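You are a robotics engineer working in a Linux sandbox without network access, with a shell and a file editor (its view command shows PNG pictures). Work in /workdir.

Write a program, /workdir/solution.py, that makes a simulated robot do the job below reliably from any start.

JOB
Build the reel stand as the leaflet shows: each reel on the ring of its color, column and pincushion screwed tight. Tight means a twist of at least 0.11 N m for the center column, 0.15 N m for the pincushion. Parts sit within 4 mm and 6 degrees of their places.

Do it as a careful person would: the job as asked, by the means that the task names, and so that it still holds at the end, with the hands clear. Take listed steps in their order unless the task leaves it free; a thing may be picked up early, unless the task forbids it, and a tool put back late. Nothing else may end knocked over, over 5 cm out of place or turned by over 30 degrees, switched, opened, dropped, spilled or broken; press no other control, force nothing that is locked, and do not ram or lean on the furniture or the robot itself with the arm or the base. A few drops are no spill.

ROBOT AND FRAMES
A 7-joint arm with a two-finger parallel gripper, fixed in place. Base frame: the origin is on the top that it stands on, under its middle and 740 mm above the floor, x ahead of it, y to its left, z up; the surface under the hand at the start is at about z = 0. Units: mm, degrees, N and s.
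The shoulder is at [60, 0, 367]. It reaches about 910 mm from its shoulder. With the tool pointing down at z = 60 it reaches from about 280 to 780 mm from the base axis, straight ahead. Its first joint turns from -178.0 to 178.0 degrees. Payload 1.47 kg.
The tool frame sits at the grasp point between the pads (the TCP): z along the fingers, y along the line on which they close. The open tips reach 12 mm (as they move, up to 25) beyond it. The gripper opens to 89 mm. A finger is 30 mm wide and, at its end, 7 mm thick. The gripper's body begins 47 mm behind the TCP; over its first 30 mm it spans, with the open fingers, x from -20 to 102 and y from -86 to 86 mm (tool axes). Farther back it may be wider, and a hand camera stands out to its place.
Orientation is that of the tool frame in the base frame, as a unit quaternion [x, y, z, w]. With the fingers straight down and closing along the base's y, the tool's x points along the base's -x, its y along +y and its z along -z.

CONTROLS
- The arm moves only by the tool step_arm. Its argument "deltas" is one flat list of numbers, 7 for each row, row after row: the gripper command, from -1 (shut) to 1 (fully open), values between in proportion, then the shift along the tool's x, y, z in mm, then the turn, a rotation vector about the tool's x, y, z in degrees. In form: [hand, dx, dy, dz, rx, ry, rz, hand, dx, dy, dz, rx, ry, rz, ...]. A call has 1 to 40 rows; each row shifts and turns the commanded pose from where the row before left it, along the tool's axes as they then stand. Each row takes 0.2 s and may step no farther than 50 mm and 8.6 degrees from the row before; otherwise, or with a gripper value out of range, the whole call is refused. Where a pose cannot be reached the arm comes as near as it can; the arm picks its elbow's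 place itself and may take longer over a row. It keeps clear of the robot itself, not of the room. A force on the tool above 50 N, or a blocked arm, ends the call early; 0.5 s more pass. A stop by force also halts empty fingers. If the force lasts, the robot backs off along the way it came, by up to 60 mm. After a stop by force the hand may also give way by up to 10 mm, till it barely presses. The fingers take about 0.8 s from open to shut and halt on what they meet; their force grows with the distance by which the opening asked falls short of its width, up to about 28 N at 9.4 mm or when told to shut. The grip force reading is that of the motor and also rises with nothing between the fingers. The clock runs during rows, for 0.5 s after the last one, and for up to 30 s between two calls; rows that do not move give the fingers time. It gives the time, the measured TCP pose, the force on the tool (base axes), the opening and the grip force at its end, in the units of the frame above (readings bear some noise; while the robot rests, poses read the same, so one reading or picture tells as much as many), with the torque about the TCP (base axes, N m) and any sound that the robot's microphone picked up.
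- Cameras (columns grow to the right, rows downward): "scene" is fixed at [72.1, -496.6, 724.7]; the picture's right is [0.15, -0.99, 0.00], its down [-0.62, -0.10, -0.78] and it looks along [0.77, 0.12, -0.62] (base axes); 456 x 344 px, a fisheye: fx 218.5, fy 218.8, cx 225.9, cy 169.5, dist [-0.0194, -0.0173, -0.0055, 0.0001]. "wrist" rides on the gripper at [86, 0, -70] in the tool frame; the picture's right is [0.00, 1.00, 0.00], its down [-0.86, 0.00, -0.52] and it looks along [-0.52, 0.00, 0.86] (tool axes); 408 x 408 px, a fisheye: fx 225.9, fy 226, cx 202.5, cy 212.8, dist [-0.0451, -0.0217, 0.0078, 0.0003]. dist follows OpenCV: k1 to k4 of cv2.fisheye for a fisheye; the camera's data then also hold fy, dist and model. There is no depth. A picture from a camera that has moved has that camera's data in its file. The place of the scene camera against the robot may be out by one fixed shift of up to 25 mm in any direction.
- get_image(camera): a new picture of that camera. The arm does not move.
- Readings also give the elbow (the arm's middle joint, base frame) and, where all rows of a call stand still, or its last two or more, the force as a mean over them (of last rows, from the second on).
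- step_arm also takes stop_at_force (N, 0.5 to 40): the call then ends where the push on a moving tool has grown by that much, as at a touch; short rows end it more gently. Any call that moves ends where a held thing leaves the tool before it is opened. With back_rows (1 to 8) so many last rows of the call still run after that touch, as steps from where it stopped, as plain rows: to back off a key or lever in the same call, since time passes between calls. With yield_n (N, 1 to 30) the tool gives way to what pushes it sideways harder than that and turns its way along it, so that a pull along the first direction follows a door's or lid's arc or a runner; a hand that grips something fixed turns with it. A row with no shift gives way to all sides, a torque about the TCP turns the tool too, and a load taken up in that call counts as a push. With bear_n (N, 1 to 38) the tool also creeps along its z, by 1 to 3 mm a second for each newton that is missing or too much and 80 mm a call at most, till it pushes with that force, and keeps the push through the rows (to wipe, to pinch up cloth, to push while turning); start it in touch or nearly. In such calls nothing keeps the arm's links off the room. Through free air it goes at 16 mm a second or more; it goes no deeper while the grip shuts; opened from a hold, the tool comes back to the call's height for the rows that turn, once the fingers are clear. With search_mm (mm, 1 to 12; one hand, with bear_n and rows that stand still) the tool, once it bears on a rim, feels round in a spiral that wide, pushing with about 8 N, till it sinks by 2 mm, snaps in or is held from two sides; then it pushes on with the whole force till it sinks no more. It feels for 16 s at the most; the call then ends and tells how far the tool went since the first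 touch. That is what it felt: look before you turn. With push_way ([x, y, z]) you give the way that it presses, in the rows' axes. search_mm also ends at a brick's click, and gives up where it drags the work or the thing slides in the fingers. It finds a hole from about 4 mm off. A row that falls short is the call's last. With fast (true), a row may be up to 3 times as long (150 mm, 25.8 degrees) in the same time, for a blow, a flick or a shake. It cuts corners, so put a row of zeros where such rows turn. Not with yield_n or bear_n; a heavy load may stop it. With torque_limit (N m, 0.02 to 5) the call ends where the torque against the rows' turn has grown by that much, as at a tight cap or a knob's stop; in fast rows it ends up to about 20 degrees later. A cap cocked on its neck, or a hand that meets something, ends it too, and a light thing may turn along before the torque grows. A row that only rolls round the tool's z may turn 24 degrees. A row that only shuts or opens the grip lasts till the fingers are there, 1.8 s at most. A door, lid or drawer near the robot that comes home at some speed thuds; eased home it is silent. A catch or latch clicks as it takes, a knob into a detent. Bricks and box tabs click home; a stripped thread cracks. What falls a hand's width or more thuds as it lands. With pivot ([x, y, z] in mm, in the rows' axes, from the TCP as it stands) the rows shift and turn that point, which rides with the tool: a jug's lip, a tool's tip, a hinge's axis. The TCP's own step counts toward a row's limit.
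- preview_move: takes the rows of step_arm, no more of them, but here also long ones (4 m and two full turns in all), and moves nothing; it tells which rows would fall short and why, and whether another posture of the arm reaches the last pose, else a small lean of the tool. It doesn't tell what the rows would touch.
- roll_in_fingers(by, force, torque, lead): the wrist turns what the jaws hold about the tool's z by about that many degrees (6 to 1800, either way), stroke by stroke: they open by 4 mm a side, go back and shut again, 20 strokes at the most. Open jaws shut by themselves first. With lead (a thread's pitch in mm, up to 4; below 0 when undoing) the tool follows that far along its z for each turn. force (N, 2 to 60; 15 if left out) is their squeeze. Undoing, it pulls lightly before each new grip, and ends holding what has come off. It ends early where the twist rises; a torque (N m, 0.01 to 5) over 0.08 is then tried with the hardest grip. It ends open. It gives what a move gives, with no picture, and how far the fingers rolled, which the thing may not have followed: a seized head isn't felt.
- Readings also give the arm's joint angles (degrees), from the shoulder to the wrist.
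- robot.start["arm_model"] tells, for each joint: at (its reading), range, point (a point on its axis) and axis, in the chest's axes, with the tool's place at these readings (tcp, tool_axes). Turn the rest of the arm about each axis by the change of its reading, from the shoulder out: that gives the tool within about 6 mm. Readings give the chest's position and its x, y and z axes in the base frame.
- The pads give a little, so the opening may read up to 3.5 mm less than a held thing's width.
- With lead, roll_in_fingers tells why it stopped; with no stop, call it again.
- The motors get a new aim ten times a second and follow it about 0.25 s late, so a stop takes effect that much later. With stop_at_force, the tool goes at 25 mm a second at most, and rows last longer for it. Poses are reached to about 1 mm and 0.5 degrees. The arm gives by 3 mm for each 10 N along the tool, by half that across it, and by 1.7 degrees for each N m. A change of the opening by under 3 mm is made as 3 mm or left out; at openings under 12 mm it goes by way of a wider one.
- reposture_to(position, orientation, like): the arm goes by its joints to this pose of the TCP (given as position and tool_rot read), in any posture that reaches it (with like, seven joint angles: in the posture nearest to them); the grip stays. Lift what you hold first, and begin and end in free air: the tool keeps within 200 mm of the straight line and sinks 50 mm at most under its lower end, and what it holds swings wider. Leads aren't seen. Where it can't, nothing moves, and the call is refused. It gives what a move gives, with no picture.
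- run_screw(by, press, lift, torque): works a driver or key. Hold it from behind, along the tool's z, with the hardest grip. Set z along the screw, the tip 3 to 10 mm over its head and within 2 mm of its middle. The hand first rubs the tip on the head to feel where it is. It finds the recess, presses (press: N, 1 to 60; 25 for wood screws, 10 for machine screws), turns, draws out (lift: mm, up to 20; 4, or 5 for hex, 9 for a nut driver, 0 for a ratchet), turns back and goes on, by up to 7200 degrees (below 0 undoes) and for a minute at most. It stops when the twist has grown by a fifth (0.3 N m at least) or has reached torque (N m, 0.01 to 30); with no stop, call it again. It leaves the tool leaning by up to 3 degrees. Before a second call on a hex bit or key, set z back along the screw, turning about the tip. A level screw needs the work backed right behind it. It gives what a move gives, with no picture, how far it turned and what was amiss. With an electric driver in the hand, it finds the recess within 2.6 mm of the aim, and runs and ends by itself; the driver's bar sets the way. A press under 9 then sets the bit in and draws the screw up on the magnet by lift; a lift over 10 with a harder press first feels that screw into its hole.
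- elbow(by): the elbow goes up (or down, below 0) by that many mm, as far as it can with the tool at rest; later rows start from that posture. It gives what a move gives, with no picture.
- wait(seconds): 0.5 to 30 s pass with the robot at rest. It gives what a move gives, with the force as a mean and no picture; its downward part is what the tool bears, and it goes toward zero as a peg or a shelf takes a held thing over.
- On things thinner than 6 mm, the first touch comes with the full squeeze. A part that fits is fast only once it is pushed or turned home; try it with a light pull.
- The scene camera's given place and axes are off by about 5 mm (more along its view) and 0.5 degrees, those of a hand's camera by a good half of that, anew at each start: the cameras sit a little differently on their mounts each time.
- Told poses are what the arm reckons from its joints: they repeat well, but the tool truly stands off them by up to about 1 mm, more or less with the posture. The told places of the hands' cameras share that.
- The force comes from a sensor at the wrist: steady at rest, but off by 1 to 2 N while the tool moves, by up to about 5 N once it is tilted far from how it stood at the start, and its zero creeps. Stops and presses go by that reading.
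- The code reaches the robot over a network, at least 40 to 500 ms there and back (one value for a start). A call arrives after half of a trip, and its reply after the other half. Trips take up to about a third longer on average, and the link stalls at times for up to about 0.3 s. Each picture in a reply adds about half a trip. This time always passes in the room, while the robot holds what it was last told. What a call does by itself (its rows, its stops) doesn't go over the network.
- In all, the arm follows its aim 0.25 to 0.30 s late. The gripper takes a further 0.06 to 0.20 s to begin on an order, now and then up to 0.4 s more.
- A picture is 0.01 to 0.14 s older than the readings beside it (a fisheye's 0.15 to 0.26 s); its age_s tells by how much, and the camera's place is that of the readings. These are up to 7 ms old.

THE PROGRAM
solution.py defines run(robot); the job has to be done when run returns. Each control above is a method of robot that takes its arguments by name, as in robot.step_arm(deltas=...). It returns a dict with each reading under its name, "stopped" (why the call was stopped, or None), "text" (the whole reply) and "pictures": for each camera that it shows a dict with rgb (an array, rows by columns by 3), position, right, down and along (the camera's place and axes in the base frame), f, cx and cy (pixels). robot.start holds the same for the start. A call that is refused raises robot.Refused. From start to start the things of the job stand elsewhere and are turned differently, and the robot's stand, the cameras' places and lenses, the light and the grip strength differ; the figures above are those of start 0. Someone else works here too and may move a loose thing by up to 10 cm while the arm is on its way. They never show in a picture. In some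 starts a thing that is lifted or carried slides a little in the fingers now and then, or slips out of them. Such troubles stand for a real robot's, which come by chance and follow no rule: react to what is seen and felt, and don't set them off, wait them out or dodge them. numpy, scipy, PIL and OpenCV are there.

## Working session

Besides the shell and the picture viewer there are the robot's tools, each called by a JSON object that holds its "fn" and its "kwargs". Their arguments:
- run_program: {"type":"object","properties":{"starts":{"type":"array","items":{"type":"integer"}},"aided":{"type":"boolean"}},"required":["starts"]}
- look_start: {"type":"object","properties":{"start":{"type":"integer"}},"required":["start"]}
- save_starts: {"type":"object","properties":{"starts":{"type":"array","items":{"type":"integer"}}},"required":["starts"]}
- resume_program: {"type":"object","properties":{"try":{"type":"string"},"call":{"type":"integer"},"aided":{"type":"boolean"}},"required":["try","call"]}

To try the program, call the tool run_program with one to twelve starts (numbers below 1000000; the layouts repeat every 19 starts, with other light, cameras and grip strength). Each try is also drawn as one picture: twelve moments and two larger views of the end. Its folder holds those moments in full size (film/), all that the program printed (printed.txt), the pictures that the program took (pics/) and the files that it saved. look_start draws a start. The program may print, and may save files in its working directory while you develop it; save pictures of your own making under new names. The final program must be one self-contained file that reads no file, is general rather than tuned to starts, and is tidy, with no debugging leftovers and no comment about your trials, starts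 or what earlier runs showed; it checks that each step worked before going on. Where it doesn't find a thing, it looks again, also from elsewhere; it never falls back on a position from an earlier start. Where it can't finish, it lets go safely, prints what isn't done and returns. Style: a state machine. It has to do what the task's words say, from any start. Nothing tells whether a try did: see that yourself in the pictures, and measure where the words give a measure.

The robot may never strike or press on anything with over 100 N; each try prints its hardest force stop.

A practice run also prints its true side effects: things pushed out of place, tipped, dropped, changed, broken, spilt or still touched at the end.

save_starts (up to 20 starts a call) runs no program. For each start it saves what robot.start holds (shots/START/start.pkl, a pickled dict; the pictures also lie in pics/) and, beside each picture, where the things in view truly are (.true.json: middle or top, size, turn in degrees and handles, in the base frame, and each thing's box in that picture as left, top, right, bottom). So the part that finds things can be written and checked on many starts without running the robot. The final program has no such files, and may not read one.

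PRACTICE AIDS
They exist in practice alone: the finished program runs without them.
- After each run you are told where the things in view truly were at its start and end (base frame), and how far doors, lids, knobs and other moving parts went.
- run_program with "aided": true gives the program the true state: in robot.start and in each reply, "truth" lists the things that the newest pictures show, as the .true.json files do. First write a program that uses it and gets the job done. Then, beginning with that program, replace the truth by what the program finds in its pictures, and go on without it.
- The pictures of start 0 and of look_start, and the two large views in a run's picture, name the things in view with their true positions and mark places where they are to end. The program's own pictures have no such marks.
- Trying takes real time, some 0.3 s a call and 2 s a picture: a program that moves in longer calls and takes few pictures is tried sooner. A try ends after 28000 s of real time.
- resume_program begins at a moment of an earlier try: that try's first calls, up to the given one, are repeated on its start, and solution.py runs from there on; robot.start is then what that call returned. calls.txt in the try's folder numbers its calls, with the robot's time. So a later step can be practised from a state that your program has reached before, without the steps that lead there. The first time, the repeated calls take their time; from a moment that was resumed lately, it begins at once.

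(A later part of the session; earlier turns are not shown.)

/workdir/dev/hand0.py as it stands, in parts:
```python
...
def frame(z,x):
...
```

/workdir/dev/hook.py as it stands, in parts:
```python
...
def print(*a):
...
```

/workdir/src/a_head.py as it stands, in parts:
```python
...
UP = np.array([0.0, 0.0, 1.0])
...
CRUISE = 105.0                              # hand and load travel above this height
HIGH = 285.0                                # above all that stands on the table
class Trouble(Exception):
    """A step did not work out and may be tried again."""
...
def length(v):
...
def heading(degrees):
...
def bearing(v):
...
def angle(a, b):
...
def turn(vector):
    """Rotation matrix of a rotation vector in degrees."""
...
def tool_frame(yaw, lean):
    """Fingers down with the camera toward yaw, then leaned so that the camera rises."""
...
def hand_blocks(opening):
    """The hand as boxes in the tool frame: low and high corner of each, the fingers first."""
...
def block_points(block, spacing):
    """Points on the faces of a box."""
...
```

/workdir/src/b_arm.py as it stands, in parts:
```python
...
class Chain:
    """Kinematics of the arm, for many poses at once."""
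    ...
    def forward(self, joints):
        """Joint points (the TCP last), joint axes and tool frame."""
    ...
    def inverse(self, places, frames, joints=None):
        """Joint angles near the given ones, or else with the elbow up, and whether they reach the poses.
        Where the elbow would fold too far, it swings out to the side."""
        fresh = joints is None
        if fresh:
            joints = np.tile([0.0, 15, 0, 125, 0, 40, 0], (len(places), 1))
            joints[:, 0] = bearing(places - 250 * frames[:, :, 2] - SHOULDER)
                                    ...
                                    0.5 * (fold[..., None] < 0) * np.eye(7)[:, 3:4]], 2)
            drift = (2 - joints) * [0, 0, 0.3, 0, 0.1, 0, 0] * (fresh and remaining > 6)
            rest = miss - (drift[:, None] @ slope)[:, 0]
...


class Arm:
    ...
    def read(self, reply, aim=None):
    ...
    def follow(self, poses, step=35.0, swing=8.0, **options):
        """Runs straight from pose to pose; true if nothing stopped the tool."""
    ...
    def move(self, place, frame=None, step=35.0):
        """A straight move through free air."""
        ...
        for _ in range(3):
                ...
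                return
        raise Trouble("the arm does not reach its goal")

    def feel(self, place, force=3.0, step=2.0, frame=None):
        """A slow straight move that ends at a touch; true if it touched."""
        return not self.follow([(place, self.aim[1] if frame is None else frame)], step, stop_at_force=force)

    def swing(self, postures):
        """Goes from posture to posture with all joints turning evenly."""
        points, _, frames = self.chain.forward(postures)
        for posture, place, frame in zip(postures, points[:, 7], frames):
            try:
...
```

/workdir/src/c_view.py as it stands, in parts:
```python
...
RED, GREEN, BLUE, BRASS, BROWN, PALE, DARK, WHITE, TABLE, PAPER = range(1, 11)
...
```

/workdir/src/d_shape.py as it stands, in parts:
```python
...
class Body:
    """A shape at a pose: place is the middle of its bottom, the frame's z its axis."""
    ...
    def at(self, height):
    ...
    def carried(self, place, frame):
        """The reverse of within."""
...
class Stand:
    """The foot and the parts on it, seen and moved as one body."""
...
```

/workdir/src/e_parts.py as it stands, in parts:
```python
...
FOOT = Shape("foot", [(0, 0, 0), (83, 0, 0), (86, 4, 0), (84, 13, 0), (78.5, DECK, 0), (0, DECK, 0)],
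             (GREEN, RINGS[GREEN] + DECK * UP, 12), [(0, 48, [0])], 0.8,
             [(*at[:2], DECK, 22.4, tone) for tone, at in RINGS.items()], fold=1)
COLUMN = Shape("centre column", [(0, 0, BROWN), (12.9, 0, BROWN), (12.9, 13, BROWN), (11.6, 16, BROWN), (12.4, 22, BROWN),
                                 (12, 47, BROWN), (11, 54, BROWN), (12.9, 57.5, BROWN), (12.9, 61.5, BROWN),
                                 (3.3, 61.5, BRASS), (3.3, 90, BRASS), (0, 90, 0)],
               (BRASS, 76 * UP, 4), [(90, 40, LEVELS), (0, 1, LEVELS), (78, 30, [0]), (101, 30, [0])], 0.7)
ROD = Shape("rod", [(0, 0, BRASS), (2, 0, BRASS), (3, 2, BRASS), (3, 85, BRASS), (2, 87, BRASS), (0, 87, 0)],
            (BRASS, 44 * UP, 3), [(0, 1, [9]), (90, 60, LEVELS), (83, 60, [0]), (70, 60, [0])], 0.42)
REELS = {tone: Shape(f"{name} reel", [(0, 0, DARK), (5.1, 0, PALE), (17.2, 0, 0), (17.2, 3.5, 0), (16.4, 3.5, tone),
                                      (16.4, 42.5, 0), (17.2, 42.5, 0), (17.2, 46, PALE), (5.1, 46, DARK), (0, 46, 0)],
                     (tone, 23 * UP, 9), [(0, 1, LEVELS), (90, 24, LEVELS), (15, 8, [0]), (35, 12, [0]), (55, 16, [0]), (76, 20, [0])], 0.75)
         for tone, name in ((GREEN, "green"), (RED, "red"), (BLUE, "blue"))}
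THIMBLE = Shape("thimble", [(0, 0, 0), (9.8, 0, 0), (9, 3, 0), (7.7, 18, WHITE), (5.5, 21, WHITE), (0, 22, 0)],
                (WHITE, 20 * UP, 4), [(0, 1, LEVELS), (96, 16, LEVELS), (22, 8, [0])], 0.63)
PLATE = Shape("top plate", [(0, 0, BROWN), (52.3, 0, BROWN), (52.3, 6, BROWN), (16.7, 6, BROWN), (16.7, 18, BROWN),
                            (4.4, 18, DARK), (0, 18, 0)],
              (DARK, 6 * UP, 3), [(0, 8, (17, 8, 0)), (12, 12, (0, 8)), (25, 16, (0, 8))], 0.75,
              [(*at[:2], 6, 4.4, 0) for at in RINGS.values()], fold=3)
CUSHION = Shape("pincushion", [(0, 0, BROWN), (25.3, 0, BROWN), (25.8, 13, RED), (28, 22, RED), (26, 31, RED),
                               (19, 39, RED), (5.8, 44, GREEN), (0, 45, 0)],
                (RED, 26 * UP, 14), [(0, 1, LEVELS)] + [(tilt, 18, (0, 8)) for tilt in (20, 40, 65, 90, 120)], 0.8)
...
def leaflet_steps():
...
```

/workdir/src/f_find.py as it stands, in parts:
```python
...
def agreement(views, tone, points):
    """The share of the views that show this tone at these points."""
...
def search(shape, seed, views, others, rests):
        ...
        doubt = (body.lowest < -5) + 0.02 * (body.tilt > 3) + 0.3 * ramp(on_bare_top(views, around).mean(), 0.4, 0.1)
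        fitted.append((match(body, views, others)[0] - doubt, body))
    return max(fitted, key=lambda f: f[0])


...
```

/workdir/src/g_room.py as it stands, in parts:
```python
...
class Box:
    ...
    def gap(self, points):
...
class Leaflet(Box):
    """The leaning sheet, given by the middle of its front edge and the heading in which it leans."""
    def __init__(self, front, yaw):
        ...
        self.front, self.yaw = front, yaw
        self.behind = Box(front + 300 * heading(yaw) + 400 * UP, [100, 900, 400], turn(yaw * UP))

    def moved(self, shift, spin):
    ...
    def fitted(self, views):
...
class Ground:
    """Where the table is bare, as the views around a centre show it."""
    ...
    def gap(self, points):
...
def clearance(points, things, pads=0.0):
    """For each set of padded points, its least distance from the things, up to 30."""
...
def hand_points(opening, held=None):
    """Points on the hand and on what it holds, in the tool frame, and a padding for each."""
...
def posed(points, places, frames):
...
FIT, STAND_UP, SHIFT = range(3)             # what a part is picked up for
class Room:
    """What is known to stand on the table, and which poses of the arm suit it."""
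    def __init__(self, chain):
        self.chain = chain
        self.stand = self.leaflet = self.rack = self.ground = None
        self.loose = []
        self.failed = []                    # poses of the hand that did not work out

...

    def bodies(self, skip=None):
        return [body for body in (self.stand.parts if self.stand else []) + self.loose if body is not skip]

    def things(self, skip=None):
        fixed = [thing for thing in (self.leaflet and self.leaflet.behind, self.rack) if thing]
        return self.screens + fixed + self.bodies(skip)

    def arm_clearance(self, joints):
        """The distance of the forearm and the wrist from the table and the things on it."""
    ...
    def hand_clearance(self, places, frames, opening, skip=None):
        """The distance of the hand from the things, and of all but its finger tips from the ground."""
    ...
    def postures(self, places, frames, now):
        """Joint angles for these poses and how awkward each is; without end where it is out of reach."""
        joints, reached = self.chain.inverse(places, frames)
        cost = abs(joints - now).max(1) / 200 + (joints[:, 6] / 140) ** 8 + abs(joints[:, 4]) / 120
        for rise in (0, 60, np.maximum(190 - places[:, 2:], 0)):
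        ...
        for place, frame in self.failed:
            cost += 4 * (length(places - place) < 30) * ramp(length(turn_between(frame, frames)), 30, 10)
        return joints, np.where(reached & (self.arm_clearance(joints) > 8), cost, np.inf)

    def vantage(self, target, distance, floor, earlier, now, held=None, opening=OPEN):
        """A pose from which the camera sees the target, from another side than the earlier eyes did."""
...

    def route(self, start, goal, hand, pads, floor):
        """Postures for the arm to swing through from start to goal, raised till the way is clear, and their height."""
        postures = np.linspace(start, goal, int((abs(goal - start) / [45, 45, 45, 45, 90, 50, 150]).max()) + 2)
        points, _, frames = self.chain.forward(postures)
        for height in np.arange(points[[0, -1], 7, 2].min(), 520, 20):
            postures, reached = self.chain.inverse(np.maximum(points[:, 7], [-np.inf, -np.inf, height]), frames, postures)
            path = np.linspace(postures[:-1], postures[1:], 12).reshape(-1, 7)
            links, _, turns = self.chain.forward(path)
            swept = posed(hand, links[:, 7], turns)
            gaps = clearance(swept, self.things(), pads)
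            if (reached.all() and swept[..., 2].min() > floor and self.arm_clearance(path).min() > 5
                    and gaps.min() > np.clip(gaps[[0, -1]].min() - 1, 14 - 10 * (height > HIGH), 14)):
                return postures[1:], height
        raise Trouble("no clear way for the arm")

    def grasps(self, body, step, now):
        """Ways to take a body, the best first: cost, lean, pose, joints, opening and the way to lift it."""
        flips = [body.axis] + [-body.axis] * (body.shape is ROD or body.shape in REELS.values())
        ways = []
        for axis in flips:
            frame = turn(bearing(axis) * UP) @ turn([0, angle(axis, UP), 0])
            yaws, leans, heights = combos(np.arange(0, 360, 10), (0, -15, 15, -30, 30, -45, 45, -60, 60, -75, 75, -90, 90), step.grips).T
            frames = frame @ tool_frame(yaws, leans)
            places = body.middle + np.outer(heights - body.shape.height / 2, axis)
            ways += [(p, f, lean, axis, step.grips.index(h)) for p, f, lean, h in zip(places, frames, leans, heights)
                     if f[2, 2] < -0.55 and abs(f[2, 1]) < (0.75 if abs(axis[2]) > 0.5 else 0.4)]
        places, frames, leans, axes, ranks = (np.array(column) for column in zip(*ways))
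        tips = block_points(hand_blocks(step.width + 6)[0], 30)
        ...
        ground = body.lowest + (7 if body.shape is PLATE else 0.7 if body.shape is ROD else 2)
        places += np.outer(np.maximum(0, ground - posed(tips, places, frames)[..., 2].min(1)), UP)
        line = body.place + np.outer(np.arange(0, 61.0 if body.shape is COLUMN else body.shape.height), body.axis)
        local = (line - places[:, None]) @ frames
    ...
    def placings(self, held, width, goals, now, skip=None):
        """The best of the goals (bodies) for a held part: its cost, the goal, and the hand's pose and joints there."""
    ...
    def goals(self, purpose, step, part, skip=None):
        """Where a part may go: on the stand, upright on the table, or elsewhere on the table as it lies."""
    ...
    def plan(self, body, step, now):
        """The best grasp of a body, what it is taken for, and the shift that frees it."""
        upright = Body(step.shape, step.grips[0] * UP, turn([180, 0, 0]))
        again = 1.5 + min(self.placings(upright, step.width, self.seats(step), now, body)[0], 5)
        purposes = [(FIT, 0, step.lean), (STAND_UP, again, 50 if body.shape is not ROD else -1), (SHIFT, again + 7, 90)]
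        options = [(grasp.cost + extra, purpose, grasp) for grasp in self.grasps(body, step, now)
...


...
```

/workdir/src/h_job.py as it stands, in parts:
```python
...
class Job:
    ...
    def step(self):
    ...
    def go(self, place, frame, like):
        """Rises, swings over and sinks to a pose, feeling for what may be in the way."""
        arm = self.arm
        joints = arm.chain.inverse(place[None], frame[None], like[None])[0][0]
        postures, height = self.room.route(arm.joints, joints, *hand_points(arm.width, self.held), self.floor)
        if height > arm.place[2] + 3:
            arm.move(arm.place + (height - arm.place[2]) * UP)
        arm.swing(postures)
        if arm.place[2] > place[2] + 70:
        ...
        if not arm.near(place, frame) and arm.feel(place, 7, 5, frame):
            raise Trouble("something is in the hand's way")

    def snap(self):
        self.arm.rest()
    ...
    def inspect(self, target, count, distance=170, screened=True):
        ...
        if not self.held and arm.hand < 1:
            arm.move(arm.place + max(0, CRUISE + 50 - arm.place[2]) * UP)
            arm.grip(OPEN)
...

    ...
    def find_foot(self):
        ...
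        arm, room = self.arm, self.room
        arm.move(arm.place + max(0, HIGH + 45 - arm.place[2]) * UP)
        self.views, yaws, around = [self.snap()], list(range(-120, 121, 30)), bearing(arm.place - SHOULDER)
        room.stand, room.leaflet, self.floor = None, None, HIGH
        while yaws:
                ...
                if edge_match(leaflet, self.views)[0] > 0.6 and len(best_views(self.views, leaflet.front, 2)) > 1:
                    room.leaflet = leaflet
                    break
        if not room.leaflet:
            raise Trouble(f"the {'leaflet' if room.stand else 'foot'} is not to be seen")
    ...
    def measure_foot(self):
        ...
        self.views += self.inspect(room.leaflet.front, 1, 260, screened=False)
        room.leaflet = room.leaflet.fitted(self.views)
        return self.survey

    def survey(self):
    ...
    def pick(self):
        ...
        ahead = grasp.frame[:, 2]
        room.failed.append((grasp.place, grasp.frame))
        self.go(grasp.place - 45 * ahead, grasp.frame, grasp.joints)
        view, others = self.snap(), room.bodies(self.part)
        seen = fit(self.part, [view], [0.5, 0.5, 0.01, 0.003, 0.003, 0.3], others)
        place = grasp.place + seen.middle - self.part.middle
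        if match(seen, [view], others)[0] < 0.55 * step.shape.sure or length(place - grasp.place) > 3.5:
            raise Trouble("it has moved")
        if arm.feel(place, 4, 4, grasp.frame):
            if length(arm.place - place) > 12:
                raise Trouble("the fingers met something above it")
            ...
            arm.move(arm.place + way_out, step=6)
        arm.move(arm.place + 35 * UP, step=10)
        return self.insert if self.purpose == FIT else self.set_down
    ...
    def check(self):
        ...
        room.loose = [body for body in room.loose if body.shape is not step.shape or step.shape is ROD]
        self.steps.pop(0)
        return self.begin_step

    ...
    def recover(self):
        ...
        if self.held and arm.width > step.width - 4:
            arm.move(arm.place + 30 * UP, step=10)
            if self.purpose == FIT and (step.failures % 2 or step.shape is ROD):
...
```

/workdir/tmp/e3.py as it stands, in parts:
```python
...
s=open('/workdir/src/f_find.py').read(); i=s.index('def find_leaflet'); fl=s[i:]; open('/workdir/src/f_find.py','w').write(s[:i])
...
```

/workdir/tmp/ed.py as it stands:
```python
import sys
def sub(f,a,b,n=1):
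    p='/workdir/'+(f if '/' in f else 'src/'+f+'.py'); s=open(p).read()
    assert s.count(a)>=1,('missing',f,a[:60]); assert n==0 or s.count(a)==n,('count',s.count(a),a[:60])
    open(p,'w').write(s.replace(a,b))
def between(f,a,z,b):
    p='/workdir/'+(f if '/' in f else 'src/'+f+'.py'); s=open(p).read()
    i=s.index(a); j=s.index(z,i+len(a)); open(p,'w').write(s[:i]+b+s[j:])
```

```bash
cd /workdir; export OMP_NUM_THREADS=1 OPENBLAS_NUM_THREADS=1; cat > dev/rooms.py <<'E'
import sys,glob,pickle,time
exec(''.join(open(f).read() for f in sorted(glob.glob('/workdir/src/*.py'))))
np.set_printoptions(precision=1, suppress=True, linewidth=200)
shapes={s.name:s for s in [FOOT,ROD,COLUMN,PLATE,CUSHION,THIMBLE,*REELS.values()]}
def load(n):
    import os
    if os.path.exists(f'/workdir/tmp/R{n}.pkl'):
        d=pickle.load(open(f'/workdir/tmp/R{n}.pkl','rb')); room=Room(Chain(d['model']))
        room.stand=Stand([Body(shapes[a],b,c) for a,b,c in d['stand']]); room.loose=[Body(shapes[a],b,c) for a,b,c in d['loose']]
        room.leaflet=Leaflet(*d['leaf']); room.rack=d['rack'] and Box(*d['rack']); g=d['ground']
    else:
        room=Room(Chain(pickle.load(open('/workdir/shots/0/start.pkl','rb'))['arm_model']))
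        B,p,yaw,g=pickle.load(open(f'/workdir/tmp/room{n}.pkl','rb')); B=[Body(shapes[a],b,c) for a,b,c in B]
        room.stand=Stand(B[:1]); room.loose=B[1:]; room.leaflet=Leaflet(p,yaw)
    room.ground=Ground.__new__(Ground); room.ground.__dict__=g
    if hasattr(room,'fence'): room.fence()
    return room
E
cat > tmp/t10.py <<'E'
exec(open('/workdir/dev/rooms.py').read())
room=load(2); body=[b for b in room.loose if b.shape is COLUMN][0]; step=leaflet_steps()[0]; now=np.array([-60,0,0,150,0,30,0.])
axis=body.axis; frame = turn(bearing(axis) * UP) @ turn([0, angle(axis, UP), 0])
for yaw in (-30,-20,-10,0,10,20,30,150,160,170,180,190,200,210):
  for lean in (-45,-60,-90,45,60,90):
    f=frame@tool_frame(yaw,lean)
    if f[2,2]>-.5: continue
    out=[]
    for h in (52,32):
        p=body.at(h); tips = block_points(hand_blocks(step.width + 6)[0], 30); tips = np.vstack([tips, tips * [1, -1, 1]])
        p=p+UP*max(0,2-(p+tips@f.T)[:,2].min())
        j,c=room.postures(p[None],f[None],now); hand,pads=hand_points(step.width+8); pts=p+hand@f.T
        g=room.leaflet.gap(pts)-pads
        out+=[round(p[2]),round(c[0],1),round(room.arm_clearance(j)[0]),round(g.min(),1),hand[g.argmin()].round(),round(room.hand_clearance(p[None],f[None],step.width+8,body)[0],1)]
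    print(yaw,lean,round(f[2,1],2),*out)
E
python3 tmp/t10.py
```

```text
-30 45 0.5 38 inf 5 -12.5 [ 19. -62. -90.] -12.5 38 inf 1 -12.9 [ -7. -50. -57.] -12.9
-30 60 0.5 38 inf -3 -12.9 [-20. -50. -67.] -12.9 38 inf -7 -12.9 [   0.  -54. -116.] -12.9
-30 90 0.5 35 inf -24 -12.9 [ -13.  -40. -190.] -12.9 35 inf -28 -12.7 [ -76.  -24. -140.] -12.7
-20 45 0.34 36 1.0 28 -12.0 [-19. -62. -63.] -12.0 36 1.0 24 -12.5 [-19. -62. -76.] -12.5
-20 60 0.34 37 0.9 25 -12.7 [ -6. -62. -63.] -12.7 37 0.9 21 -12.5 [ -6. -62. -76.] -12.5
-20 90 0.34 33 inf 8 -13.0 [ 19. -62. -76.] -13.0 33 inf 4 -12.9 [-20. -50. -77.] -12.9
-10 45 0.17 34 1.1 30 -12.8 [  6. -62. -36.] -12.8 34 1.1 30 -12.8 [ 19. -62. -49.] -12.8
-10 60 0.17 34 1.0 30 -12.2 [-19. -62. -36.] -12.2 34 1.0 30 -11.0 [-19. -62. -49.] -11.0
-10 90 0.17 30 0.5 30 -12.8 [ -6. -62. -49.] -12.8 30 0.5 30 -12.5 [-14. -44. -15.] -12.5
0 45 0.0 30 1.3 30 -9.8 [ 19. -62. -36.] -12.3 30 1.3 30 -12.2 [ 19. -62. -36.] -12.2
0 60 0.0 31 1.3 30 -5.7 [ 19. -62. -36.] -5.7 31 1.3 30 -9.7 [ 19. -62. -36.] -9.7
0 90 0.0 27 0.5 30 -11.5 [-19. -62. -36.] -11.5 27 0.5 30 -13.0 [ -6. -62. -36.] -13.0
10 45 -0.17 34 1.4 30 -0.5 [ 19. -62. -36.] -6.1 34 1.5 30 -4.5 [ 19. -62. -36.] -4.9
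10 60 -0.17 34 1.5 30 1.5 [ 15. -24.  24.] 1.5 34 1.6 30 -2.5 [ 15. -24.  24.] -2.5
10 90 -0.17 30 0.8 30 -1.0 [-15. -24.  24.] -1.0 30 0.5 30 -5.0 [-15. -24.  24.] -5.0
20 45 -0.34 36 1.6 30 0.8 [ 15. -24.  24.] -4.2 36 1.6 30 -3.2 [ 15. -24.  24.] -4.2
20 60 -0.34 37 1.7 30 2.0 [ 15. -24.  24.] 2.0 37 1.7 30 -2.0 [ 15. -24.  24.] -2.0
20 90 -0.34 33 1.0 30 0.1 [-15. -24.  24.] 0.1 33 0.9 30 -3.9 [-15. -24.  24.] -3.9
30 45 -0.5 38 1.7 30 2.0 [ 15. -24.  24.] -3.5 38 1.7 30 -2.0 [ 15. -24.  24.] -3.5
30 60 -0.5 38 1.8 30 3.1 [ 15. -24.  24.] 3.1 38 1.8 30 -0.9 [ 15. -24.  24.] -0.9
30 90 -0.5 35 1.5 30 1.8 [-15. -24.  24.] 1.8 35 1.3 30 -2.2 [-15. -24.  24.] -2.2
150 -45 -0.5 38 inf 5 -12.5 [-19.  62. -90.] -12.5 38 inf 1 -12.9 [  7.  50. -57.] -12.9
150 -60 -0.5 38 inf -3 -12.9 [ 20.  50. -67.] -12.9 38 inf -7 -12.9 [   0.   54. -116.] -12.9
150 -90 -0.5 35 inf -24 -12.9 [  13.   40. -190.] -12.9 35 inf -28 -13.0 [104.  20. -58.] -13.0
160 -45 -0.34 36 2.1 27 -12.0 [ 19.  62. -63.] -12.0 36 2.1 23 -12.5 [ 19.  62. -76.] -12.5
160 -60 -0.34 37 1.6 24 -12.7 [  6.  62. -63.] -12.7 37 1.6 21 -12.5 [  6.  62. -76.] -12.5
160 -90 -0.34 33 inf 8 -13.0 [-19.  62. -76.] -13.0 33 inf 4 -12.9 [ 20.  50. -77.] -12.9
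170 -45 -0.17 34 3.0 30 -12.8 [ -6.  62. -36.] -12.8 34 3.1 30 -12.8 [-19.  62. -49.] -12.8
170 -60 -0.17 34 2.3 30 -12.2 [ 19.  62. -36.] -12.2 34 2.3 30 -11.0 [ 19.  62. -49.] -11.0
170 -90 -0.17 30 0.5 30 -12.8 [  6.  62. -49.] -12.8 30 0.5 30 -12.5 [ 14.  44. -15.] -12.5
180 -45 -0.0 30 4.9 30 -9.8 [-19.  62. -36.] -9.8 30 5.0 30 -12.2 [-19.  62. -36.] -12.2
180 -60 -0.0 31 3.9 30 -5.7 [-19.  62. -36.] -5.7 31 4.0 30 -9.7 [-19.  62. -36.] -9.7
180 -90 -0.0 27 0.6 30 -11.5 [ 19.  62. -36.] -11.5 27 0.5 30 -13.0 [  6.  62. -36.] -13.0
190 -45 0.17 34 inf 30 -0.5 [-19.  62. -36.] -0.5 34 inf 30 -4.5 [-19.  62. -36.] -4.5
190 -60 0.17 34 inf 30 1.5 [-15.  24.  24.] 1.5 34 inf 30 -2.5 [-15.  24.  24.] -2.5
190 -90 0.17 30 0.9 30 -1.0 [15. 24. 24.] -1.0 30 0.6 30 -5.0 [15. 24. 24.] -5.0
200 -45 0.34 36 inf 30 0.8 [-15.  24.  24.] 0.8 36 inf 30 -3.2 [-15.  24.  24.] -3.2
200 -60 0.34 37 inf 30 2.0 [-15.  24.  24.] 2.0 37 inf 30 -2.0 [-15.  24.  24.] -2.0
200 -90 0.34 33 1.1 30 0.1 [15. 24. 24.] 0.1 33 1.0 30 -3.9 [15. 24. 24.] -3.9
210 -45 0.5 38 inf 30 2.0 [-15.  24.  24.] 1.8 38 inf 30 -2.0 [-15.  24.  24.] -2.0
210 -60 0.5 38 inf 30 3.1 [-15.  24.  24.] 3.1 38 inf 30 -0.9 [-15.  24.  24.] -0.9
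210 -90 0.5 35 1.6 30 1.8 [15. 24. 24.] 1.8 35 1.3 30 -2.2 [15. 24. 24.] -2.2
```

```bash
cd /workdir/tmp; cat > e2.py <<'E'
from ed import *
# IK: always drift toward an upright elbow
sub('b_arm',"drift = (2 - joints) * [0, 0, 0.3, 0, 0.1, 0, 0] * (fresh and remaining > 6)","drift = (2 - joints) * [0, 0, 0.3, 0, 0.1 * fresh, 0, 0] * (remaining > 6)")
sub('b_arm','''        raise Trouble("the arm does not reach its goal")

''','''        raise Trouble("the arm does not reach its goal")

    def rise(self, height, step=35.0):
        """Goes straight up to a height, or as near to it as the joints allow."""
        if height > self.place[2] + 2:
            self.follow([(self.aim[0] + (height - self.place[2]) * UP, self.aim[1])], step)
            if self.stopped:
                raise Trouble(f"the arm was stopped ({self.stopped})")

''')
sub('h_job','''        if height > arm.place[2] + 3:
            arm.move(arm.place + (height - arm.place[2]) * UP)
''','''        arm.rise(height)
''')
sub('h_job',"arm.move(arm.place + max(0, CRUISE + 50 - arm.place[2]) * UP)","arm.rise(CRUISE + 50)")
sub('h_job',"arm.move(arm.place + max(0, HIGH + 45 - arm.place[2]) * UP)","arm.rise(HIGH + 45)")
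sub('h_job',"            arm.move(arm.place + 30 * UP, step=10)","            arm.rise(arm.place[2] + 30, 10)")
sub('h_job',"        arm.move(arm.place + 35 * UP, step=10)","        arm.rise(arm.place[2] + 35, 10)")
# fence
sub('g_room','''        self.behind = Box(front + 300 * heading(yaw) + 400 * UP, [100, 900, 400], turn(yaw * UP))
''','')
sub('g_room','''        self.stand = self.leaflet = self.rack = self.ground = None
        self.loose = []
''','''        self.stand = self.leaflet = self.rack = self.ground = None
        self.loose, self.walls = [], []
''')
sub('g_room','''    def bodies(self, skip=None):''','''    def fence(self):
        """Shuts the work place off behind the leaflet and far to both sides of the foot."""
        frame, foot = turn(self.leaflet.yaw * UP), self.stand.foot.place
        self.walls = [Box(self.leaflet.front + frame @ [400, 0, 400], [200, 900, 400], frame),
                      *(Box(foot + frame @ [0, side * 810, 400], [900, 200, 400], frame) for side in (-1, 1))]

    def bodies(self, skip=None):''')
sub('g_room','''        fixed = [thing for thing in (self.leaflet and self.leaflet.behind, self.rack) if thing]
        return self.screens + fixed + self.bodies(skip)''','''        return self.screens + self.walls + [self.rack] * bool(self.rack) + self.bodies(skip)''')
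sub('h_job','''                    room.leaflet = leaflet
''','''                    room.leaflet = leaflet
                    room.fence()
''')
sub('h_job','''        room.leaflet = room.leaflet.fitted(self.views)
''','''        room.leaflet = room.leaflet.fitted(self.views)
        room.fence()
''')
sub('h_job',"room.stand, room.leaflet, self.floor = None, None, HIGH","room.stand, room.leaflet, room.walls, self.floor = None, None, [], HIGH")
# postures, grasps, plan
sub('g_room',"+ abs(joints[:, 4]) / 120","+ (joints[:, 4] / 70) ** 2")
sub('g_room',"if (reached.all() and swept","if (reached.all() and abs(postures[1:, 2]).max() < 60 and swept")
sub('g_room',"(0.75 if abs(axis[2]) > 0.5 else 0.4)","(0.75 if abs(axis[2]) > 0.5 else 0.55)")
sub('g_room',"""        places += np.outer(np.maximum(0, ground - posed(tips, places, frames)[..., 2].min(1)), UP)
""","""        rises = UP - frames[:, :, 1] * frames[:, 2:, 1]
        places += np.maximum(0, ground - posed(tips, places, frames)[..., 2].min(1))[:, None] * rises / rises[:, 2:]
""")
sub('g_room',"(SHIFT, again + 7, 90)]","(SHIFT, again + 2 + 3 * step.pickups, 90)]")
# thimble
sub('f_find',"""        fitted.append((match""","""        if shape is THIMBLE:
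            doubt += agreement(views, WHITE, body.middle * [1, 1, 0] + 4 * UP + 22 * heading(np.arange(0, 360, 15))).mean()
        fitted.append((match""")
sub('h_job',"< 0.55 * step.shape.sure or length(place","< 0.5 * step.shape.sure / (1 + step.failures) or length(place")
E
python3 e2.py; cd ..; cat > tmp/t4.py <<'E'
exec(open('/workdir/dev/rooms.py').read())
def odd(j): return f'{j.round().astype(int).tolist()}'.replace(' ','') if abs(j[2])>12 or j[3]>173 or abs(j[4])>60 else ''
def go(room,now,j,hp):
    try: p,h=room.route(now,j,*hp,CRUISE); return f' h{h:.0f}'*int(h>260)+''.join('!'+odd(q) for q in p if abs(q[2])>25)
    except Trouble: return ' NOROUTE'
for n in [int(a) for a in sys.argv[1:]]:
    room=load(n); line=f'{n}/L{n%19}'; t0=time.time(); now=np.array([0,0,0,130,0,50,0.])
    for st in leaflet_steps():
        body=[b for b in room.loose if b.shape is st.shape]; line+=' | '+st.name[:3]
        if not body: continue
        body=body[0]
        for again in range(4):
            try:
                _,_,now=room.vantage(body.middle,170,CRUISE,[],now); line+=' v'*bool(odd(now))+odd(now)
                g,purpose,shift=room.plan(body,st,now); st.pickups+=1
            except Trouble as e: line+=f' {e}'; break
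            line+=go(room,now,room.chain.inverse((g.place-45*g.frame[:,2])[None],g.frame[None],g.joints[None])[0][0],hand_points(g.opening))
            room.loose.remove(body)
            c,goal,pl,fr,j=room.placings(g.held,st.width,room.goals(purpose,st,g.held.carried(g.place,g.frame)),g.joints)
            line+=f' {"FUS"[purpose]}{g.lean:.0f}/{g.cost:.1f}{odd(g.joints)}>{c:.1f}{odd(j)}' if purpose or g.lean or g.cost>2 or c>2 else ''
            line+=go(room,g.joints,j,hand_points(st.width,g.held)); now=j
            if purpose==FIT: room.stand=Stand(room.stand.parts+[goal.moved((st.home-st.rest)*UP)]); break
            body=goal; room.loose.append(body)
    print(line.replace('| rod | rod | rod ',''),round(time.time()-t0),flush=True)
E
export OMP_NUM_THREADS=1 OPENBLAS_NUM_THREADS=1; (python3 tmp/t4.py 2 5 7 6 3 1 8 19 42 > tmp/o1.txt 2>&1 &  python3 tmp/t4.py 47 49 50 51 52 53 55 > tmp/o2.txt 2>&1; wait); cat tmp/o1.txt tmp/o2.txt
```

```text
2/L2 | cen S-90/8.0>0.8 U-45/3.3>0.7 F-15/1.3>2.8 | gre | red | blu F-15/1.5>3.8 | thi U0/1.3>0.3 U0/0.6>0.1 U0/0.6>0.1 U0/0.6>0.1 | top F0/2.4>2.9[-12,-16,4,176,3,19,30] | pin U-30/3.3>0.4 F0/0.1>3.1[-11,-23,3,176,2,27,-45] 31
5/L5 | cen S-90/7.1>0.9 NOROUTE U-45/3.3>0.7 | gre S-90/3.8>0.4 S-75/3.6>0.1 h304 U-45/10.1[-57,61,21,135,-23,-54,-4]>1.1 | red F-15/1.0>1.0 | blu F0/0.1>2.0[-20,5,0,173,0,1,-53] | thi F-30/3.1>6.0[9,10,-1,167,-92,30,-6] | top | pin![-91,-38,55,176,51,41,-18] F0/2.8[-55,16,2,176,2,-12,13]>1.9 h336 24
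7/L7 | cen NOROUTE U-45/4.0[-98,49,21,161,-16,-52,-41]>0.7 | gre F-30/5.9>0.6 | red | blu | thi F-30/3.9>3.7[25,16,-4,155,-79,29,-18] | top F0/2.1>0.9 | pin U-15/1.1>0.3 F0/0.2>2.0 20
6/L6 | cen S-90/4.7>0.5 U-45/3.3>0.7 | gre | red | blu F15/1.1>0.7 | thi F0/2.9[-70,16,1,173,2,-9,83]>2.8 | top | pin 18
3/L3 | cen S-90/4.1>0.4 U-45/3.3>0.7 | gre | red | blu | thi F0/2.8>2.5 | top![-95,-46,54,176,51,48,-65] F0/4.8[-66,11,16,176,25,-7,-49]>1.1 | pin U-15/2.0>0.3 F0/0.1>2.0 22
1/L1 | cen S-90/5.1>0.6 U-45/3.3>0.7 | gre F-15/1.9>0.9 | red | blu F15/1.7>0.8 | thi S-90/6.4>0.7 F-45/5.1>3.0 | top F0/2.3>1.1 | pin 18
8/L8 | cen S-90/3.9>0.4 U-45/4.9>0.7 | gre | red | blu S-75/3.6>0.4 U-45/3.7>0.7 | thi F0/2.3>2.8 | top | pin 22
19/L0 | cen U-45/7.1>0.7 | gre | red | blu F-15/2.2>0.5 | thi F0/1.2>2.3 | top U15/2.6>0.4 | pin 19
42/L4 | cen S-75/5.5[-54,32,-18,137,-26,11,109]>0.6 U-45/3.3>0.7 | gre | red | blu![-78,44,51,115,0,4,-52] U-45/5.5[-64,69,40,100,4,-6,-66]>0.5 | thi![-99,-27,29,176,26,31,55] F0/3.0[-80,16,1,174,2,-9,69]>3.0 | top | pin 20
47/L9 | cen![-119,4,41,156,15,4,-28] U-45/4.2[-109,47,18,154,-18,-47,-48]>0.7 | gre S-75/4.2[-3,37,-14,128,-18,13,90]>0.5 U-45/3.8>0.7 | red | blu | thi F0/2.9>3.0 | top | pin 21
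49/L11 | cen S-90/4.0>0.3 NOROUTE U-45/4.8>0.7 | gre U-45/5.7[54,61,-34,99,-60,19,131]>0.8 | red | blu | thi F-30/4.7>3.4[35,15,-4,158,-71,31,-15] | top U-15/2.7>0.5 | pin U-30/2.1>0.4 23
50/L12 | cen S-90/4.9>0.4 U-45/4.3>0.7 | gre S-90/5.7[-41,31,13,144,5,-2,46]>0.5 U-45/4.2>2.3 | red | blu | thi F0/2.7>3.2 | top | pin 21
51/L13 | cen U-45/4.0>1.3 | gre S75/3.5>2.5[9,43,-13,120,-9,5,-134] U-45/5.7[25,57,-17,130,27,-44,34]>0.7 | red | blu F15/1.1>0.8 | thi F-15/3.1>3.0[-11,23,-21,146,-41,9,-70] | top | pin 21
52/L14 | cen S-75/4.7>0.9[59,43,-14,117,-12,7,17] NOROUTE U-45/3.3>0.7 | gre | red | blu U-45/4.9[42,58,24,122,-19,-30,-28]>0.6 | thi U-30/3.6>0.5 F0/0.6>3.8 | top U-15/3.0>0.4 | pin U-30/4.6>0.7 25
53/L15 | cen S75/7.1>1.9[111,48,-18,105,-43,28,-101] U-45/5.3[122,65,-19,125,32,-52,35]>0.7 | rod![133,32,-25,118,-14,5,42] F-60/6.3[128,56,-21,106,0,-7,35]>0.6 | rod | rod | gre U-45/6.4>0.8 | red | blu | thi F-30/4.0>3.3[79,19,-6,150,-67,30,-23] | top![-20,-23,27,176,24,27,22] F0/3.2[-3,11,2,174,1,-5,37]>0.9 | pin U-15/1.1>0.3 21
55/L17 | cen S-90/6.2>0.9 U-45/3.3>0.7 | gre | red | blu | thi F-30/3.8>3.7[27,17,-5,153,-67,31,-19] | top F0/2.4>1.1 | pin 18
```

```bash
cd /workdir; export OMP_NUM_THREADS=1 OPENBLAS_NUM_THREADS=1; cat > tmp/t11.py <<'E'
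exec(open('/workdir/dev/rooms.py').read())
rt=Room.route
def route(self,start,goal,hand,pads,floor):
    try: return rt(self,start,goal,hand,pads,floor)
    except Trouble:
        print('\nNOROUTE',start.round(),goal.round())
        postures = np.linspace(start, goal, int((abs(goal - start) / [45, 45, 45, 45, 90, 50, 150]).max()) + 2)
        points, _, frames = self.chain.forward(postures); print(points[:,7].round().tolist())
        for height in np.arange(points[[0, -1], 7, 2].min(), 520, 40):
            postures, reached = self.chain.inverse(np.maximum(points[:, 7], [-np.inf, -np.inf, height]), frames, postures)
            path = np.linspace(postures[:-1], postures[1:], 12).reshape(-1, 7)
            links, _, turns = self.chain.forward(path)
            swept = posed(hand, links[:, 7], turns)
            gaps = clearance(swept, self.things(), pads)
            print(round(height),reached*1,postures[:,2].round(),round(swept[...,2].min()),round(self.arm_clearance(path).min()),gaps[[0,-1]],gaps.min().round(),[k for k,t in enumerate(self.things()) if clearance(swept,[t],pads).min()<14])
        raise
Room.route=route
src=open('tmp/t4.py').read().split('\n',1)[1].replace('in leaflet_steps()','in leaflet_steps()[:1]'); exec(src)
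E
python3 tmp/t11.py 5 7 49 52
```

```text
NOROUTE [-67.  33.   1. 152.   3. -24.  91.] [-24.  49.  10.  99.  21.  37. -25.]
[[216.0, -379.0, 33.0], [436.0, -321.0, 7.0], [617.0, -100.0, 33.0]]
33 [1 1 1] [1. 4. 6.] -10 -32 [ 5.1 22.2] -13.0 [1, 2]
73 [1 1 1] [1. 3. 4.] 31 -13 [24.1 22.2] -13.0 [1, 2]
113 [1 1 1] [-0.  2.  2.] 73 7 [30.  22.2] -13.0 [1, 2]
153 [1 1 1] [-6.  1.  2.] 115 30 [30.  22.2] -13.0 [1, 2]
193 [1 1 1] [-1.  2.  2.] 156 30 [30.  22.2] -13.0 [1, 2]
233 [1 1 1] [1. 2. 2.] 197 30 [30.  22.2] -8.0 [1, 2]
273 [1 1 1] [2. 2. 2.] 238 30 [30.  22.2] -2.0 [1, 2]
313 [1 1 1] [2. 2. 2.] 278 30 [30.  22.2] -1.0 [2]
353 [1 1 1] [2. 2. 2.] 318 30 [30.  22.2] -1.0 [2]
393 [1 1 1] [2. 2. 2.] 358 30 [30.  22.2] -1.0 [2]
433 [1 1 1] [2. 2. 2.] 398 30 [30.  22.2] -2.0 [2]
473 [1 1 1] [2. 2. 2.] 438 30 [30.  22.2] -2.0 [2]
513 [1 1 1] [2. 2. 2.] 478 30 [30.  22.2] -3.0 [2]
5/L5 | cen S-90/7.1>0.9 NOROUTE U-45/3.3>0.7 6

NOROUTE [-59.   3.   2. 156.   5.  17. -21.] [-94.  37.  11. 168. -27. -51. -30.]
[[257.0, -301.0, 126.0], [217.0, -317.0, 64.0], [231.0, -284.0, 67.0]]
67 [1 1 1] [2. 5. 6.] 28 30 [30.  18.3] -0.0 [15, 16]
107 [1 1 1] [ 2. 21.  4.] 72 30 [30. 30.] 30.0 []
147 [1 0 1] [ 2. 89.  3.] 66 30 [30. 30.] 30.0 []
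187 [1 0 1] [ 2. 99.  2.] 15 30 [30. 30.] -7.0 [7, 14, 15]
227 [1 0 1] [  2. 107.   2.] 18 30 [30. 30.] -7.0 [0, 14, 15]
267 [1 0 1] [  2. 115.   3.] 40 30 [30. 30.] -2.0 [0, 16]
307 [1 0 1] [  2. 122.   4.] 74 30 [30. 30.] 14.0 [0]
347 [1 1 1] [  2. 128.   5.] 104 30 [30. 30.] 23.0 []
387 [1 1 1] [  2. 132.   5.] 134 30 [30. 30.] -1.0 [1]
427 [1 1 1] [  2. 136.   5.] 169 30 [30. 30.] -8.0 [1]
467 [1 1 1] [  2. 139.   4.] 207 30 [30. 30.] -9.0 [2]
507 [1 1 1] [  2. 142.   4.] 251 30 [30. 30.] -38.0 [2]
7/L7 | cen NOROUTE U-45/4.0[-98,49,21,161,-16,-52,-41]>0.7 5

NOROUTE [-57.  20.  -1. 160.   1.  -1.  39.] [-12.  41.   0. 114.  -1.  24.   1.]
[[216.0, -259.0, 34.0], [404.0, -241.0, 26.0], [574.0, -104.0, 27.0]]
27 [1 1 1] [-1.  0.  1.] -1 -25 [ 9.2 25.8] -13.0 [1, 2, 7]
67 [1 1 1] [-2.  1.  2.] 40 -6 [26.8 25.8] -13.0 [1, 2]
107 [1 1 1] [1. 2. 2.] 80 14 [30.  25.8] -13.0 [1, 2]
147 [1 1 1] [2. 2. 2.] 120 30 [30.  25.8] -13.0 [1, 2]
187 [1 1 1] [2. 2. 2.] 160 30 [30.  25.8] -13.0 [1, 2]
227 [1 1 1] [2. 2. 2.] 200 30 [30.  25.8] -8.0 [1, 2]
267 [1 1 1] [2. 2. 2.] 240 30 [30.  25.8] 1.0 [1, 2]
307 [1 1 1] [2. 2. 2.] 280 30 [30.  25.8] 10.0 [2]
347 [1 1 1] [2. 2. 2.] 320 30 [30.  25.8] 10.0 [2]
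387 [1 1 1] [2. 2. 2.] 360 30 [30.  25.8] 10.0 [2]
427 [1 1 1] [2. 2. 2.] 400 30 [30.  25.8] 10.0 [2]
467 [1 1 1] [2. 2. 2.] 440 30 [30.  25.8] 10.0 [2]
507 [1 1 1] [2. 2. 2.] 480 30 [30.  25.8] 10.0 [2]
49/L11 | cen S-90/4.0>0.3 NOROUTE U-45/4.8>0.7 5

NOROUTE [-24.  30.  11. 167.  -9. -31. -62.] [ 59.  43. -14. 117. -12.   7.  17.]
[[368.0, -15.0, 32.0], [468.0, 137.0, 7.0], [463.0, 388.0, 33.0]]
32 [1 1 1] [  6.  -1. -13.] -10 29 [ 4.1 30. ] -13.0 [1, 6]
72 [1 1 1] [ 6.  2. -9.] 32 30 [23.1 30. ] -13.0 [1]
112 [1 1 1] [12.  6. -4.] 76 30 [30. 30.] -13.0 [1]
152 [1 1 1] [3. 6. 1.] 116 30 [30. 30.] -11.0 [1]
192 [1 1 1] [1. 3. 2.] 156 30 [30. 30.] -8.0 [1]
232 [1 1 1] [2. 2. 3.] 196 30 [30. 30.] -8.0 [1]
272 [1 1 1] [3. 2. 3.] 236 30 [30. 30.] -4.0 [1, 2]
312 [1 1 1] [3. 2. 2.] 276 30 [30. 30.] -21.0 [2]
352 [1 1 1] [3. 2. 2.] 316 30 [30. 30.] -35.0 [2]
392 [0 1 1] [4. 2. 2.] 356 30 [30. 30.] -46.0 [2]
432 [0 1 1] [5. 2. 2.] 396 30 [30. 30.] -53.0 [2]
472 [0 1 1] [6. 2. 2.] 436 30 [30. 30.] -57.0 [2]
512 [0 1 1] [7. 2. 2.] 476 30 [30. 30.] -57.0 [2]
52/L14 | cen S-75/4.7>0.9[59,43,-14,117,-12,7,17] NOROUTE U-45/3.3>0.7 5
```

```bash
cd /workdir/tmp; cat > e3.py <<'E'
from ed import *
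between('g_room','''    def route(self, start''','''    def grasps(self''','''    def route(self, start, goal, hand, pads, floor):
        """Postures for the arm to swing through from start to goal, and their height. The way is raised till it is
        clear; if that does not help, the arm is drawn in before it swings round."""
        direct = np.linspace(start, goal, int((abs(goal - start) / [45, 45, 45, 45, 90, 50, 150]).max()) + 2)
        drawn_in = np.tile([0.0, 0, 0, 150, 0, 30, 0], (len(direct), 1))
        drawn_in[:, [0, 6]] = np.clip(direct[:, [0, 6]] + direct[:, [2, 4]], -160, 160)
        for postures, ceiling in ((direct, HIGH + 60), (np.vstack([start, drawn_in, goal]), 520)):
            points, _, frames = self.chain.forward(postures)
            lowest = points[[0, -1], 7, 2].min()
            for height in np.arange(lowest, max(ceiling, lowest + 30), 20):
                places = np.maximum(points[:, 7], [-np.inf, -np.inf, height])
                postures, reached = self.chain.inverse(places, frames, postures)
                if reached.all() and abs(postures[1:, 2]).max() < 45 and self.is_clear(postures, hand, pads, floor):
                    return postures[1:], height
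        raise Trouble("no clear way for the arm")

    def is_clear(self, postures, hand, pads, floor):
        """Whether the arm and its hand keep off all things while they swing through these postures."""
        path = np.linspace(postures[:-1], postures[1:], 12).reshape(-1, 7)
        links, _, frames = self.chain.forward(path)
        swept = posed(hand, links[:, 7], frames)
        if swept[..., 2].min() < floor or self.arm_clearance(path).min() < 5:
            return False
        gaps = clearance(swept, self.things(), pads)
        return gaps.min() > np.clip(gaps[[0, -1]].min() - 1, 4 if links[0, 7, 2] > HIGH else 14, 14)

''')
sub('g_room',"""        again = 1.5 + min(""","""        again = 1.5 + 3 * step.pickups + min(""")
sub('g_room',"again + 2 + 3 * step.pickups, 90)","again + 2 + step.pickups, 90)")
sub('g_room',"(length(places - place) < 30) * ramp","(length(places - place) < 75) * ramp")
sub('h_job','''        arm = self.arm
        joints = arm.chain.inverse(place[None]''','''        arm = self.arm
        self.room.failed.append((place, frame))
        joints = arm.chain.inverse(place[None]''')
sub('h_job','''            raise Trouble("something is in the hand's way")
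''','''            raise Trouble("something is in the hand's way")
        self.room.failed.pop()
''')
sub('h_job','''        room.failed.append((grasp.place, grasp.frame))
        self.go(grasp.place - 45 * ahead, grasp.frame, grasp.joints)
''','''        self.go(grasp.place - 45 * ahead, grasp.frame, grasp.joints)
''')
sub('h_job','''            raise Trouble("it has moved")
''','''            raise Trouble("it has moved")
        room.failed.append((grasp.place, grasp.frame))
''')
sub('h_job','''        self.steps.pop(0)
''','''        room.failed = []
        self.steps.pop(0)
''')
E
python3 e3.py; cd ..; export OMP_NUM_THREADS=1 OPENBLAS_NUM_THREADS=1; (python3 tmp/t4.py 2 5 7 6 3 1 8 19 42 > tmp/o1.txt 2>&1 &  python3 tmp/t4.py 47 49 50 51 52 53 55 > tmp/o2.txt 2>&1; wait); cat tmp/o1.txt tmp/o2.txt | sed 's/ | gre | red | blu |/ |/; s/U-45.3.3>0.7/U/'
```

```text
2/L2 | cen S-90/8.0>0.8 U F-15/1.3>2.8 | gre | red | blu F-15/1.5>3.8 | thi U0/1.3>0.3 F-30/2.5>6.7[23,8,-1,171,-81,30,-3]![67,-52,-37,176,-54,79,-33] | top F0/2.4>2.9[-12,-16,4,176,3,19,30] | pin U-30/3.3>0.4 F0/0.1>3.1[-11,-23,3,176,2,27,-45] 24
5/L5 | cen S-90/7.1>0.9 U | gre S-90/3.8>0.4 S-75/3.6>0.1 S-75/3.6>0.1 S-75/3.6>0.1 | red | blu F0/0.1>2.0[-20,5,0,173,0,1,-53] | thi F-30/3.1>6.0[9,10,-1,167,-92,30,-6] | top | pin![-75,-44,29,176,28,47,-4] F0/2.8[-55,16,2,176,2,-12,13]>1.9 h336 21
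7/L7 | cen U-45/4.0[-98,49,21,161,-16,-52,-41]>0.7 | gre F-30/5.9>0.6 | red | blu | thi F-30/3.9>3.7[25,16,-4,155,-79,29,-18] | top F0/2.1>0.9 | pin U-15/1.1>0.3 F0/0.2>2.0 18
6/L6 | cen S-90/4.7>0.5 U | gre | red | blu F15/1.1>0.7 | thi F0/2.9[-70,16,1,173,2,-9,83]>2.8 | top | pin 16
3/L3 | cen S-90/4.1>0.4 U | thi F0/2.8>2.5 | top![-88,-48,42,176,40,51,-59] F0/4.8[-66,11,16,176,25,-7,-49]>1.1 | pin U-15/2.0>0.3 F0/0.1>2.0 19
1/L1 | cen S-90/5.1>0.6 U | gre F-15/1.9>0.9 | red | blu F15/1.7>0.8 | thi S-90/6.4>0.7 F-45/5.1>3.0 | top F0/2.3>1.1 | pin 16
8/L8 | cen S-90/3.9>0.4 U-45/4.9>0.7 | gre | red | blu S-75/3.6>0.4 U-45/3.7>0.7 | thi F0/2.3>2.8 | top | pin 19
19/L0 | cen U-45/7.1>0.7 | gre | red | blu F-15/2.2>0.5 | thi F0/1.2>2.3 | top U15/2.6>0.4 | pin 17
42/L4 | cen S-75/5.5[-54,32,-18,137,-26,11,109]>0.6 U | gre | red | blu![-70,33,45,113,31,11,-73] U-45/5.5[-64,69,40,100,4,-6,-66]>0.5 | thi![-99,-27,29,176,26,31,55] F0/3.0[-80,16,1,174,2,-9,69]>3.0 | top | pin 17
47/L9 | cen![-119,4,41,156,15,4,-28] U-45/4.2[-109,47,18,154,-18,-47,-48]>0.7 | gre S-75/4.2[-3,37,-14,128,-18,13,90]>0.5 U-45/3.8>0.7 | red | blu | thi F0/2.9>3.0 | top | pin 19
49/L11 | cen S-90/4.0>0.3 U-45/4.8>0.7 | gre U-45/5.7[54,61,-34,99,-60,19,131]>0.8 | red | blu | thi F-30/4.7>3.4[35,15,-4,158,-71,31,-15] | top U-15/2.7>0.5 | pin U-30/2.1>0.4 22
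50/L12 | cen S-90/4.9>0.4 U-45/4.3>0.7 | gre S-90/5.7[-41,31,13,144,5,-2,46]>0.5 U-45/4.2>2.3 | red | blu | thi F0/2.7>3.2 | top | pin 20
51/L13 | cen U-45/4.0>1.3 | gre S75/3.5>2.5[9,43,-13,120,-9,5,-134] U-45/5.7[25,57,-17,130,27,-44,34]>0.7 | red | blu F15/1.1>0.8 | thi F-15/3.1>3.0[-11,23,-21,146,-41,9,-70] | top | pin 19
52/L14 | cen S-75/4.7>0.9[59,43,-14,117,-12,7,17] NOROUTE U | gre | red | blu U-45/4.9[42,58,24,122,-19,-30,-28]>0.6 | thi U-30/3.6>0.5 F0/0.6>3.8 | top U-15/3.0>0.4 | pin U-30/4.6>0.7 23
53/L15 | cen S75/7.1>1.9[111,48,-18,105,-43,28,-101] U-45/5.3[122,65,-19,125,32,-52,35]>0.7 | rod![133,32,-25,118,-14,5,42] F-60/6.3[128,56,-21,106,0,-7,35]>0.6 | rod | rod | gre U-45/6.4>0.8 | red | blu | thi F-30/4.0>3.3[79,19,-6,150,-67,30,-23] | top![-20,-23,27,176,24,27,22] F0/3.2[-3,11,2,174,1,-5,37]>0.9 | pin U-15/1.1>0.3 19
55/L17 | cen S-90/6.2>0.9 U | thi F-30/3.8>3.7[27,17,-5,153,-67,31,-19] | top F0/2.4>1.1 | pin 16
```

```bash
cd /workdir; export OMP_NUM_THREADS=1 OPENBLAS_NUM_THREADS=1; cat > tmp/t11.py <<'E'
exec(open('/workdir/dev/rooms.py').read())
room=load(52); st=leaflet_steps()[0]; body=[b for b in room.loose if b.shape is st.shape][0]; now=np.array([0,0,0,130,0,50,0.])
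_,_,now=room.vantage(body.middle,170,CRUISE,[],now)
g,purpose,shift=room.plan(body,st,now); room.loose.remove(body)
c,goal,pl,fr,j=room.placings(g.held,st.width,room.goals(purpose,st,g.held.carried(g.place,g.frame)),g.joints)
print(goal.middle,room.leaflet.front,room.leaflet.yaw,room.stand.middle)
def ic(self,postures,hand,pads,floor):
    path = np.linspace(postures[:-1], postures[1:], 12).reshape(-1, 7)
    links, _, frames = self.chain.forward(path); swept = posed(hand, links[:, 7], frames)
    print(round(links[0,7,2]),round(swept[...,2].min()),round(self.arm_clearance(path).min()),[(k,round(clearance(swept,[t],pads).min())) for k,t in enumerate(self.things()) if clearance(swept,[t],pads).min()<14],end='; '); return False
Room.is_clear=ic
try: room.route(g.joints,j,*hand_points(st.width,g.held),CRUISE)
except Trouble: print()
room=load(5); st=leaflet_steps()[4]; body=[b for b in room.loose if b.shape is st.shape][0]
g,purpose,shift=room.plan(body,st,now); room.loose.remove(body)
c,goal,pl,fr,j=room.placings(g.held,st.width,room.goals(purpose,st,g.held.carried(g.place,g.frame)),g.joints)
room.loose.append(goal); print(goal.middle,goal.axis,room.leaflet.front,room.leaflet.yaw,goal.lowest)
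G=room.grasps(goal,st,j); print(sorted({(g.lean) for g in G}),[(g.lean,round(g.cost,1)) for g in G if abs(g.lean)<50][:4])
cv2.imwrite('tmp/v.png',cv2.resize(room.ground.bare*255,None,fx=4,fy=4))
E
python3 tmp/t11.py
```

```text
[470.  390.   13.3] [410.2  -1.7   0. ] 355.94248159246945 [230.  230.   13.1]
32 -10 29 [(1, -13), (6, -8)]; 52 11 30 [(1, -13), (6, 11)]; 72 32 30 [(1, -13)]; 92 54 30 [(1, -13)]; 112 76 30 [(1, -13)]; 132 96 30 [(1, -13)]; 152 116 30 [(1, -12)]; 172 136 30 [(1, -8)]; 192 156 30 [(1, -8)]; 212 176 30 [(1, -8)]; 232 196 30 [(1, -8)]; 252 216 30 [(1, -1), (2, 6)]; 272 236 30 [(1, 8), (2, -4)]; 292 256 30 [(2, -13)]; 312 276 30 [(2, -21)]; 332 296 30 [(2, -28)]; 32 -1 30 [(1, -8)]; 52 18 30 [(1, -5)]; 72 37 30 [(1, 2)]; 92 56 30 [(1, 6)]; 112 77 30 [(1, -2)]; 132 99 30 [(1, -8)]; 152 110 30 [(1, -8)]; 172 127 30 [(1, -8)]; 192 147 30 [(1, -8)]; 212 167 30 [(1, -8)]; 232 187 30 [(1, -7), (2, 7)]; 252 207 30 [(1, 5), (2, -5)]; 272 227 30 [(2, -16)]; 292 247 30 [(2, -25)]; 312 267 30 [(2, -34)]; 332 287 30 [(2, -41)]; 
[405.5 269.2  23. ] [0. 0. 1.] [ 272.4 -369.8    0. ] 315.0376822066144 0.0
[np.float64(-45.0), np.float64(-30.0), np.float64(-15.0), np.float64(0.0), np.float64(15.0), np.float64(30.0), np.float64(45.0)] [(np.float64(0.0), np.float64(0.5)), (np.float64(0.0), np.float64(0.5)), (np.float64(0.0), np.float64(0.5)), (np.float64(0.0), np.float64(0.5))][ WARN:0@5.310] global loadsave.cpp:1063 imwrite_ Unsupported depth image for selected encoder is fallbacked to CV_8U.
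```

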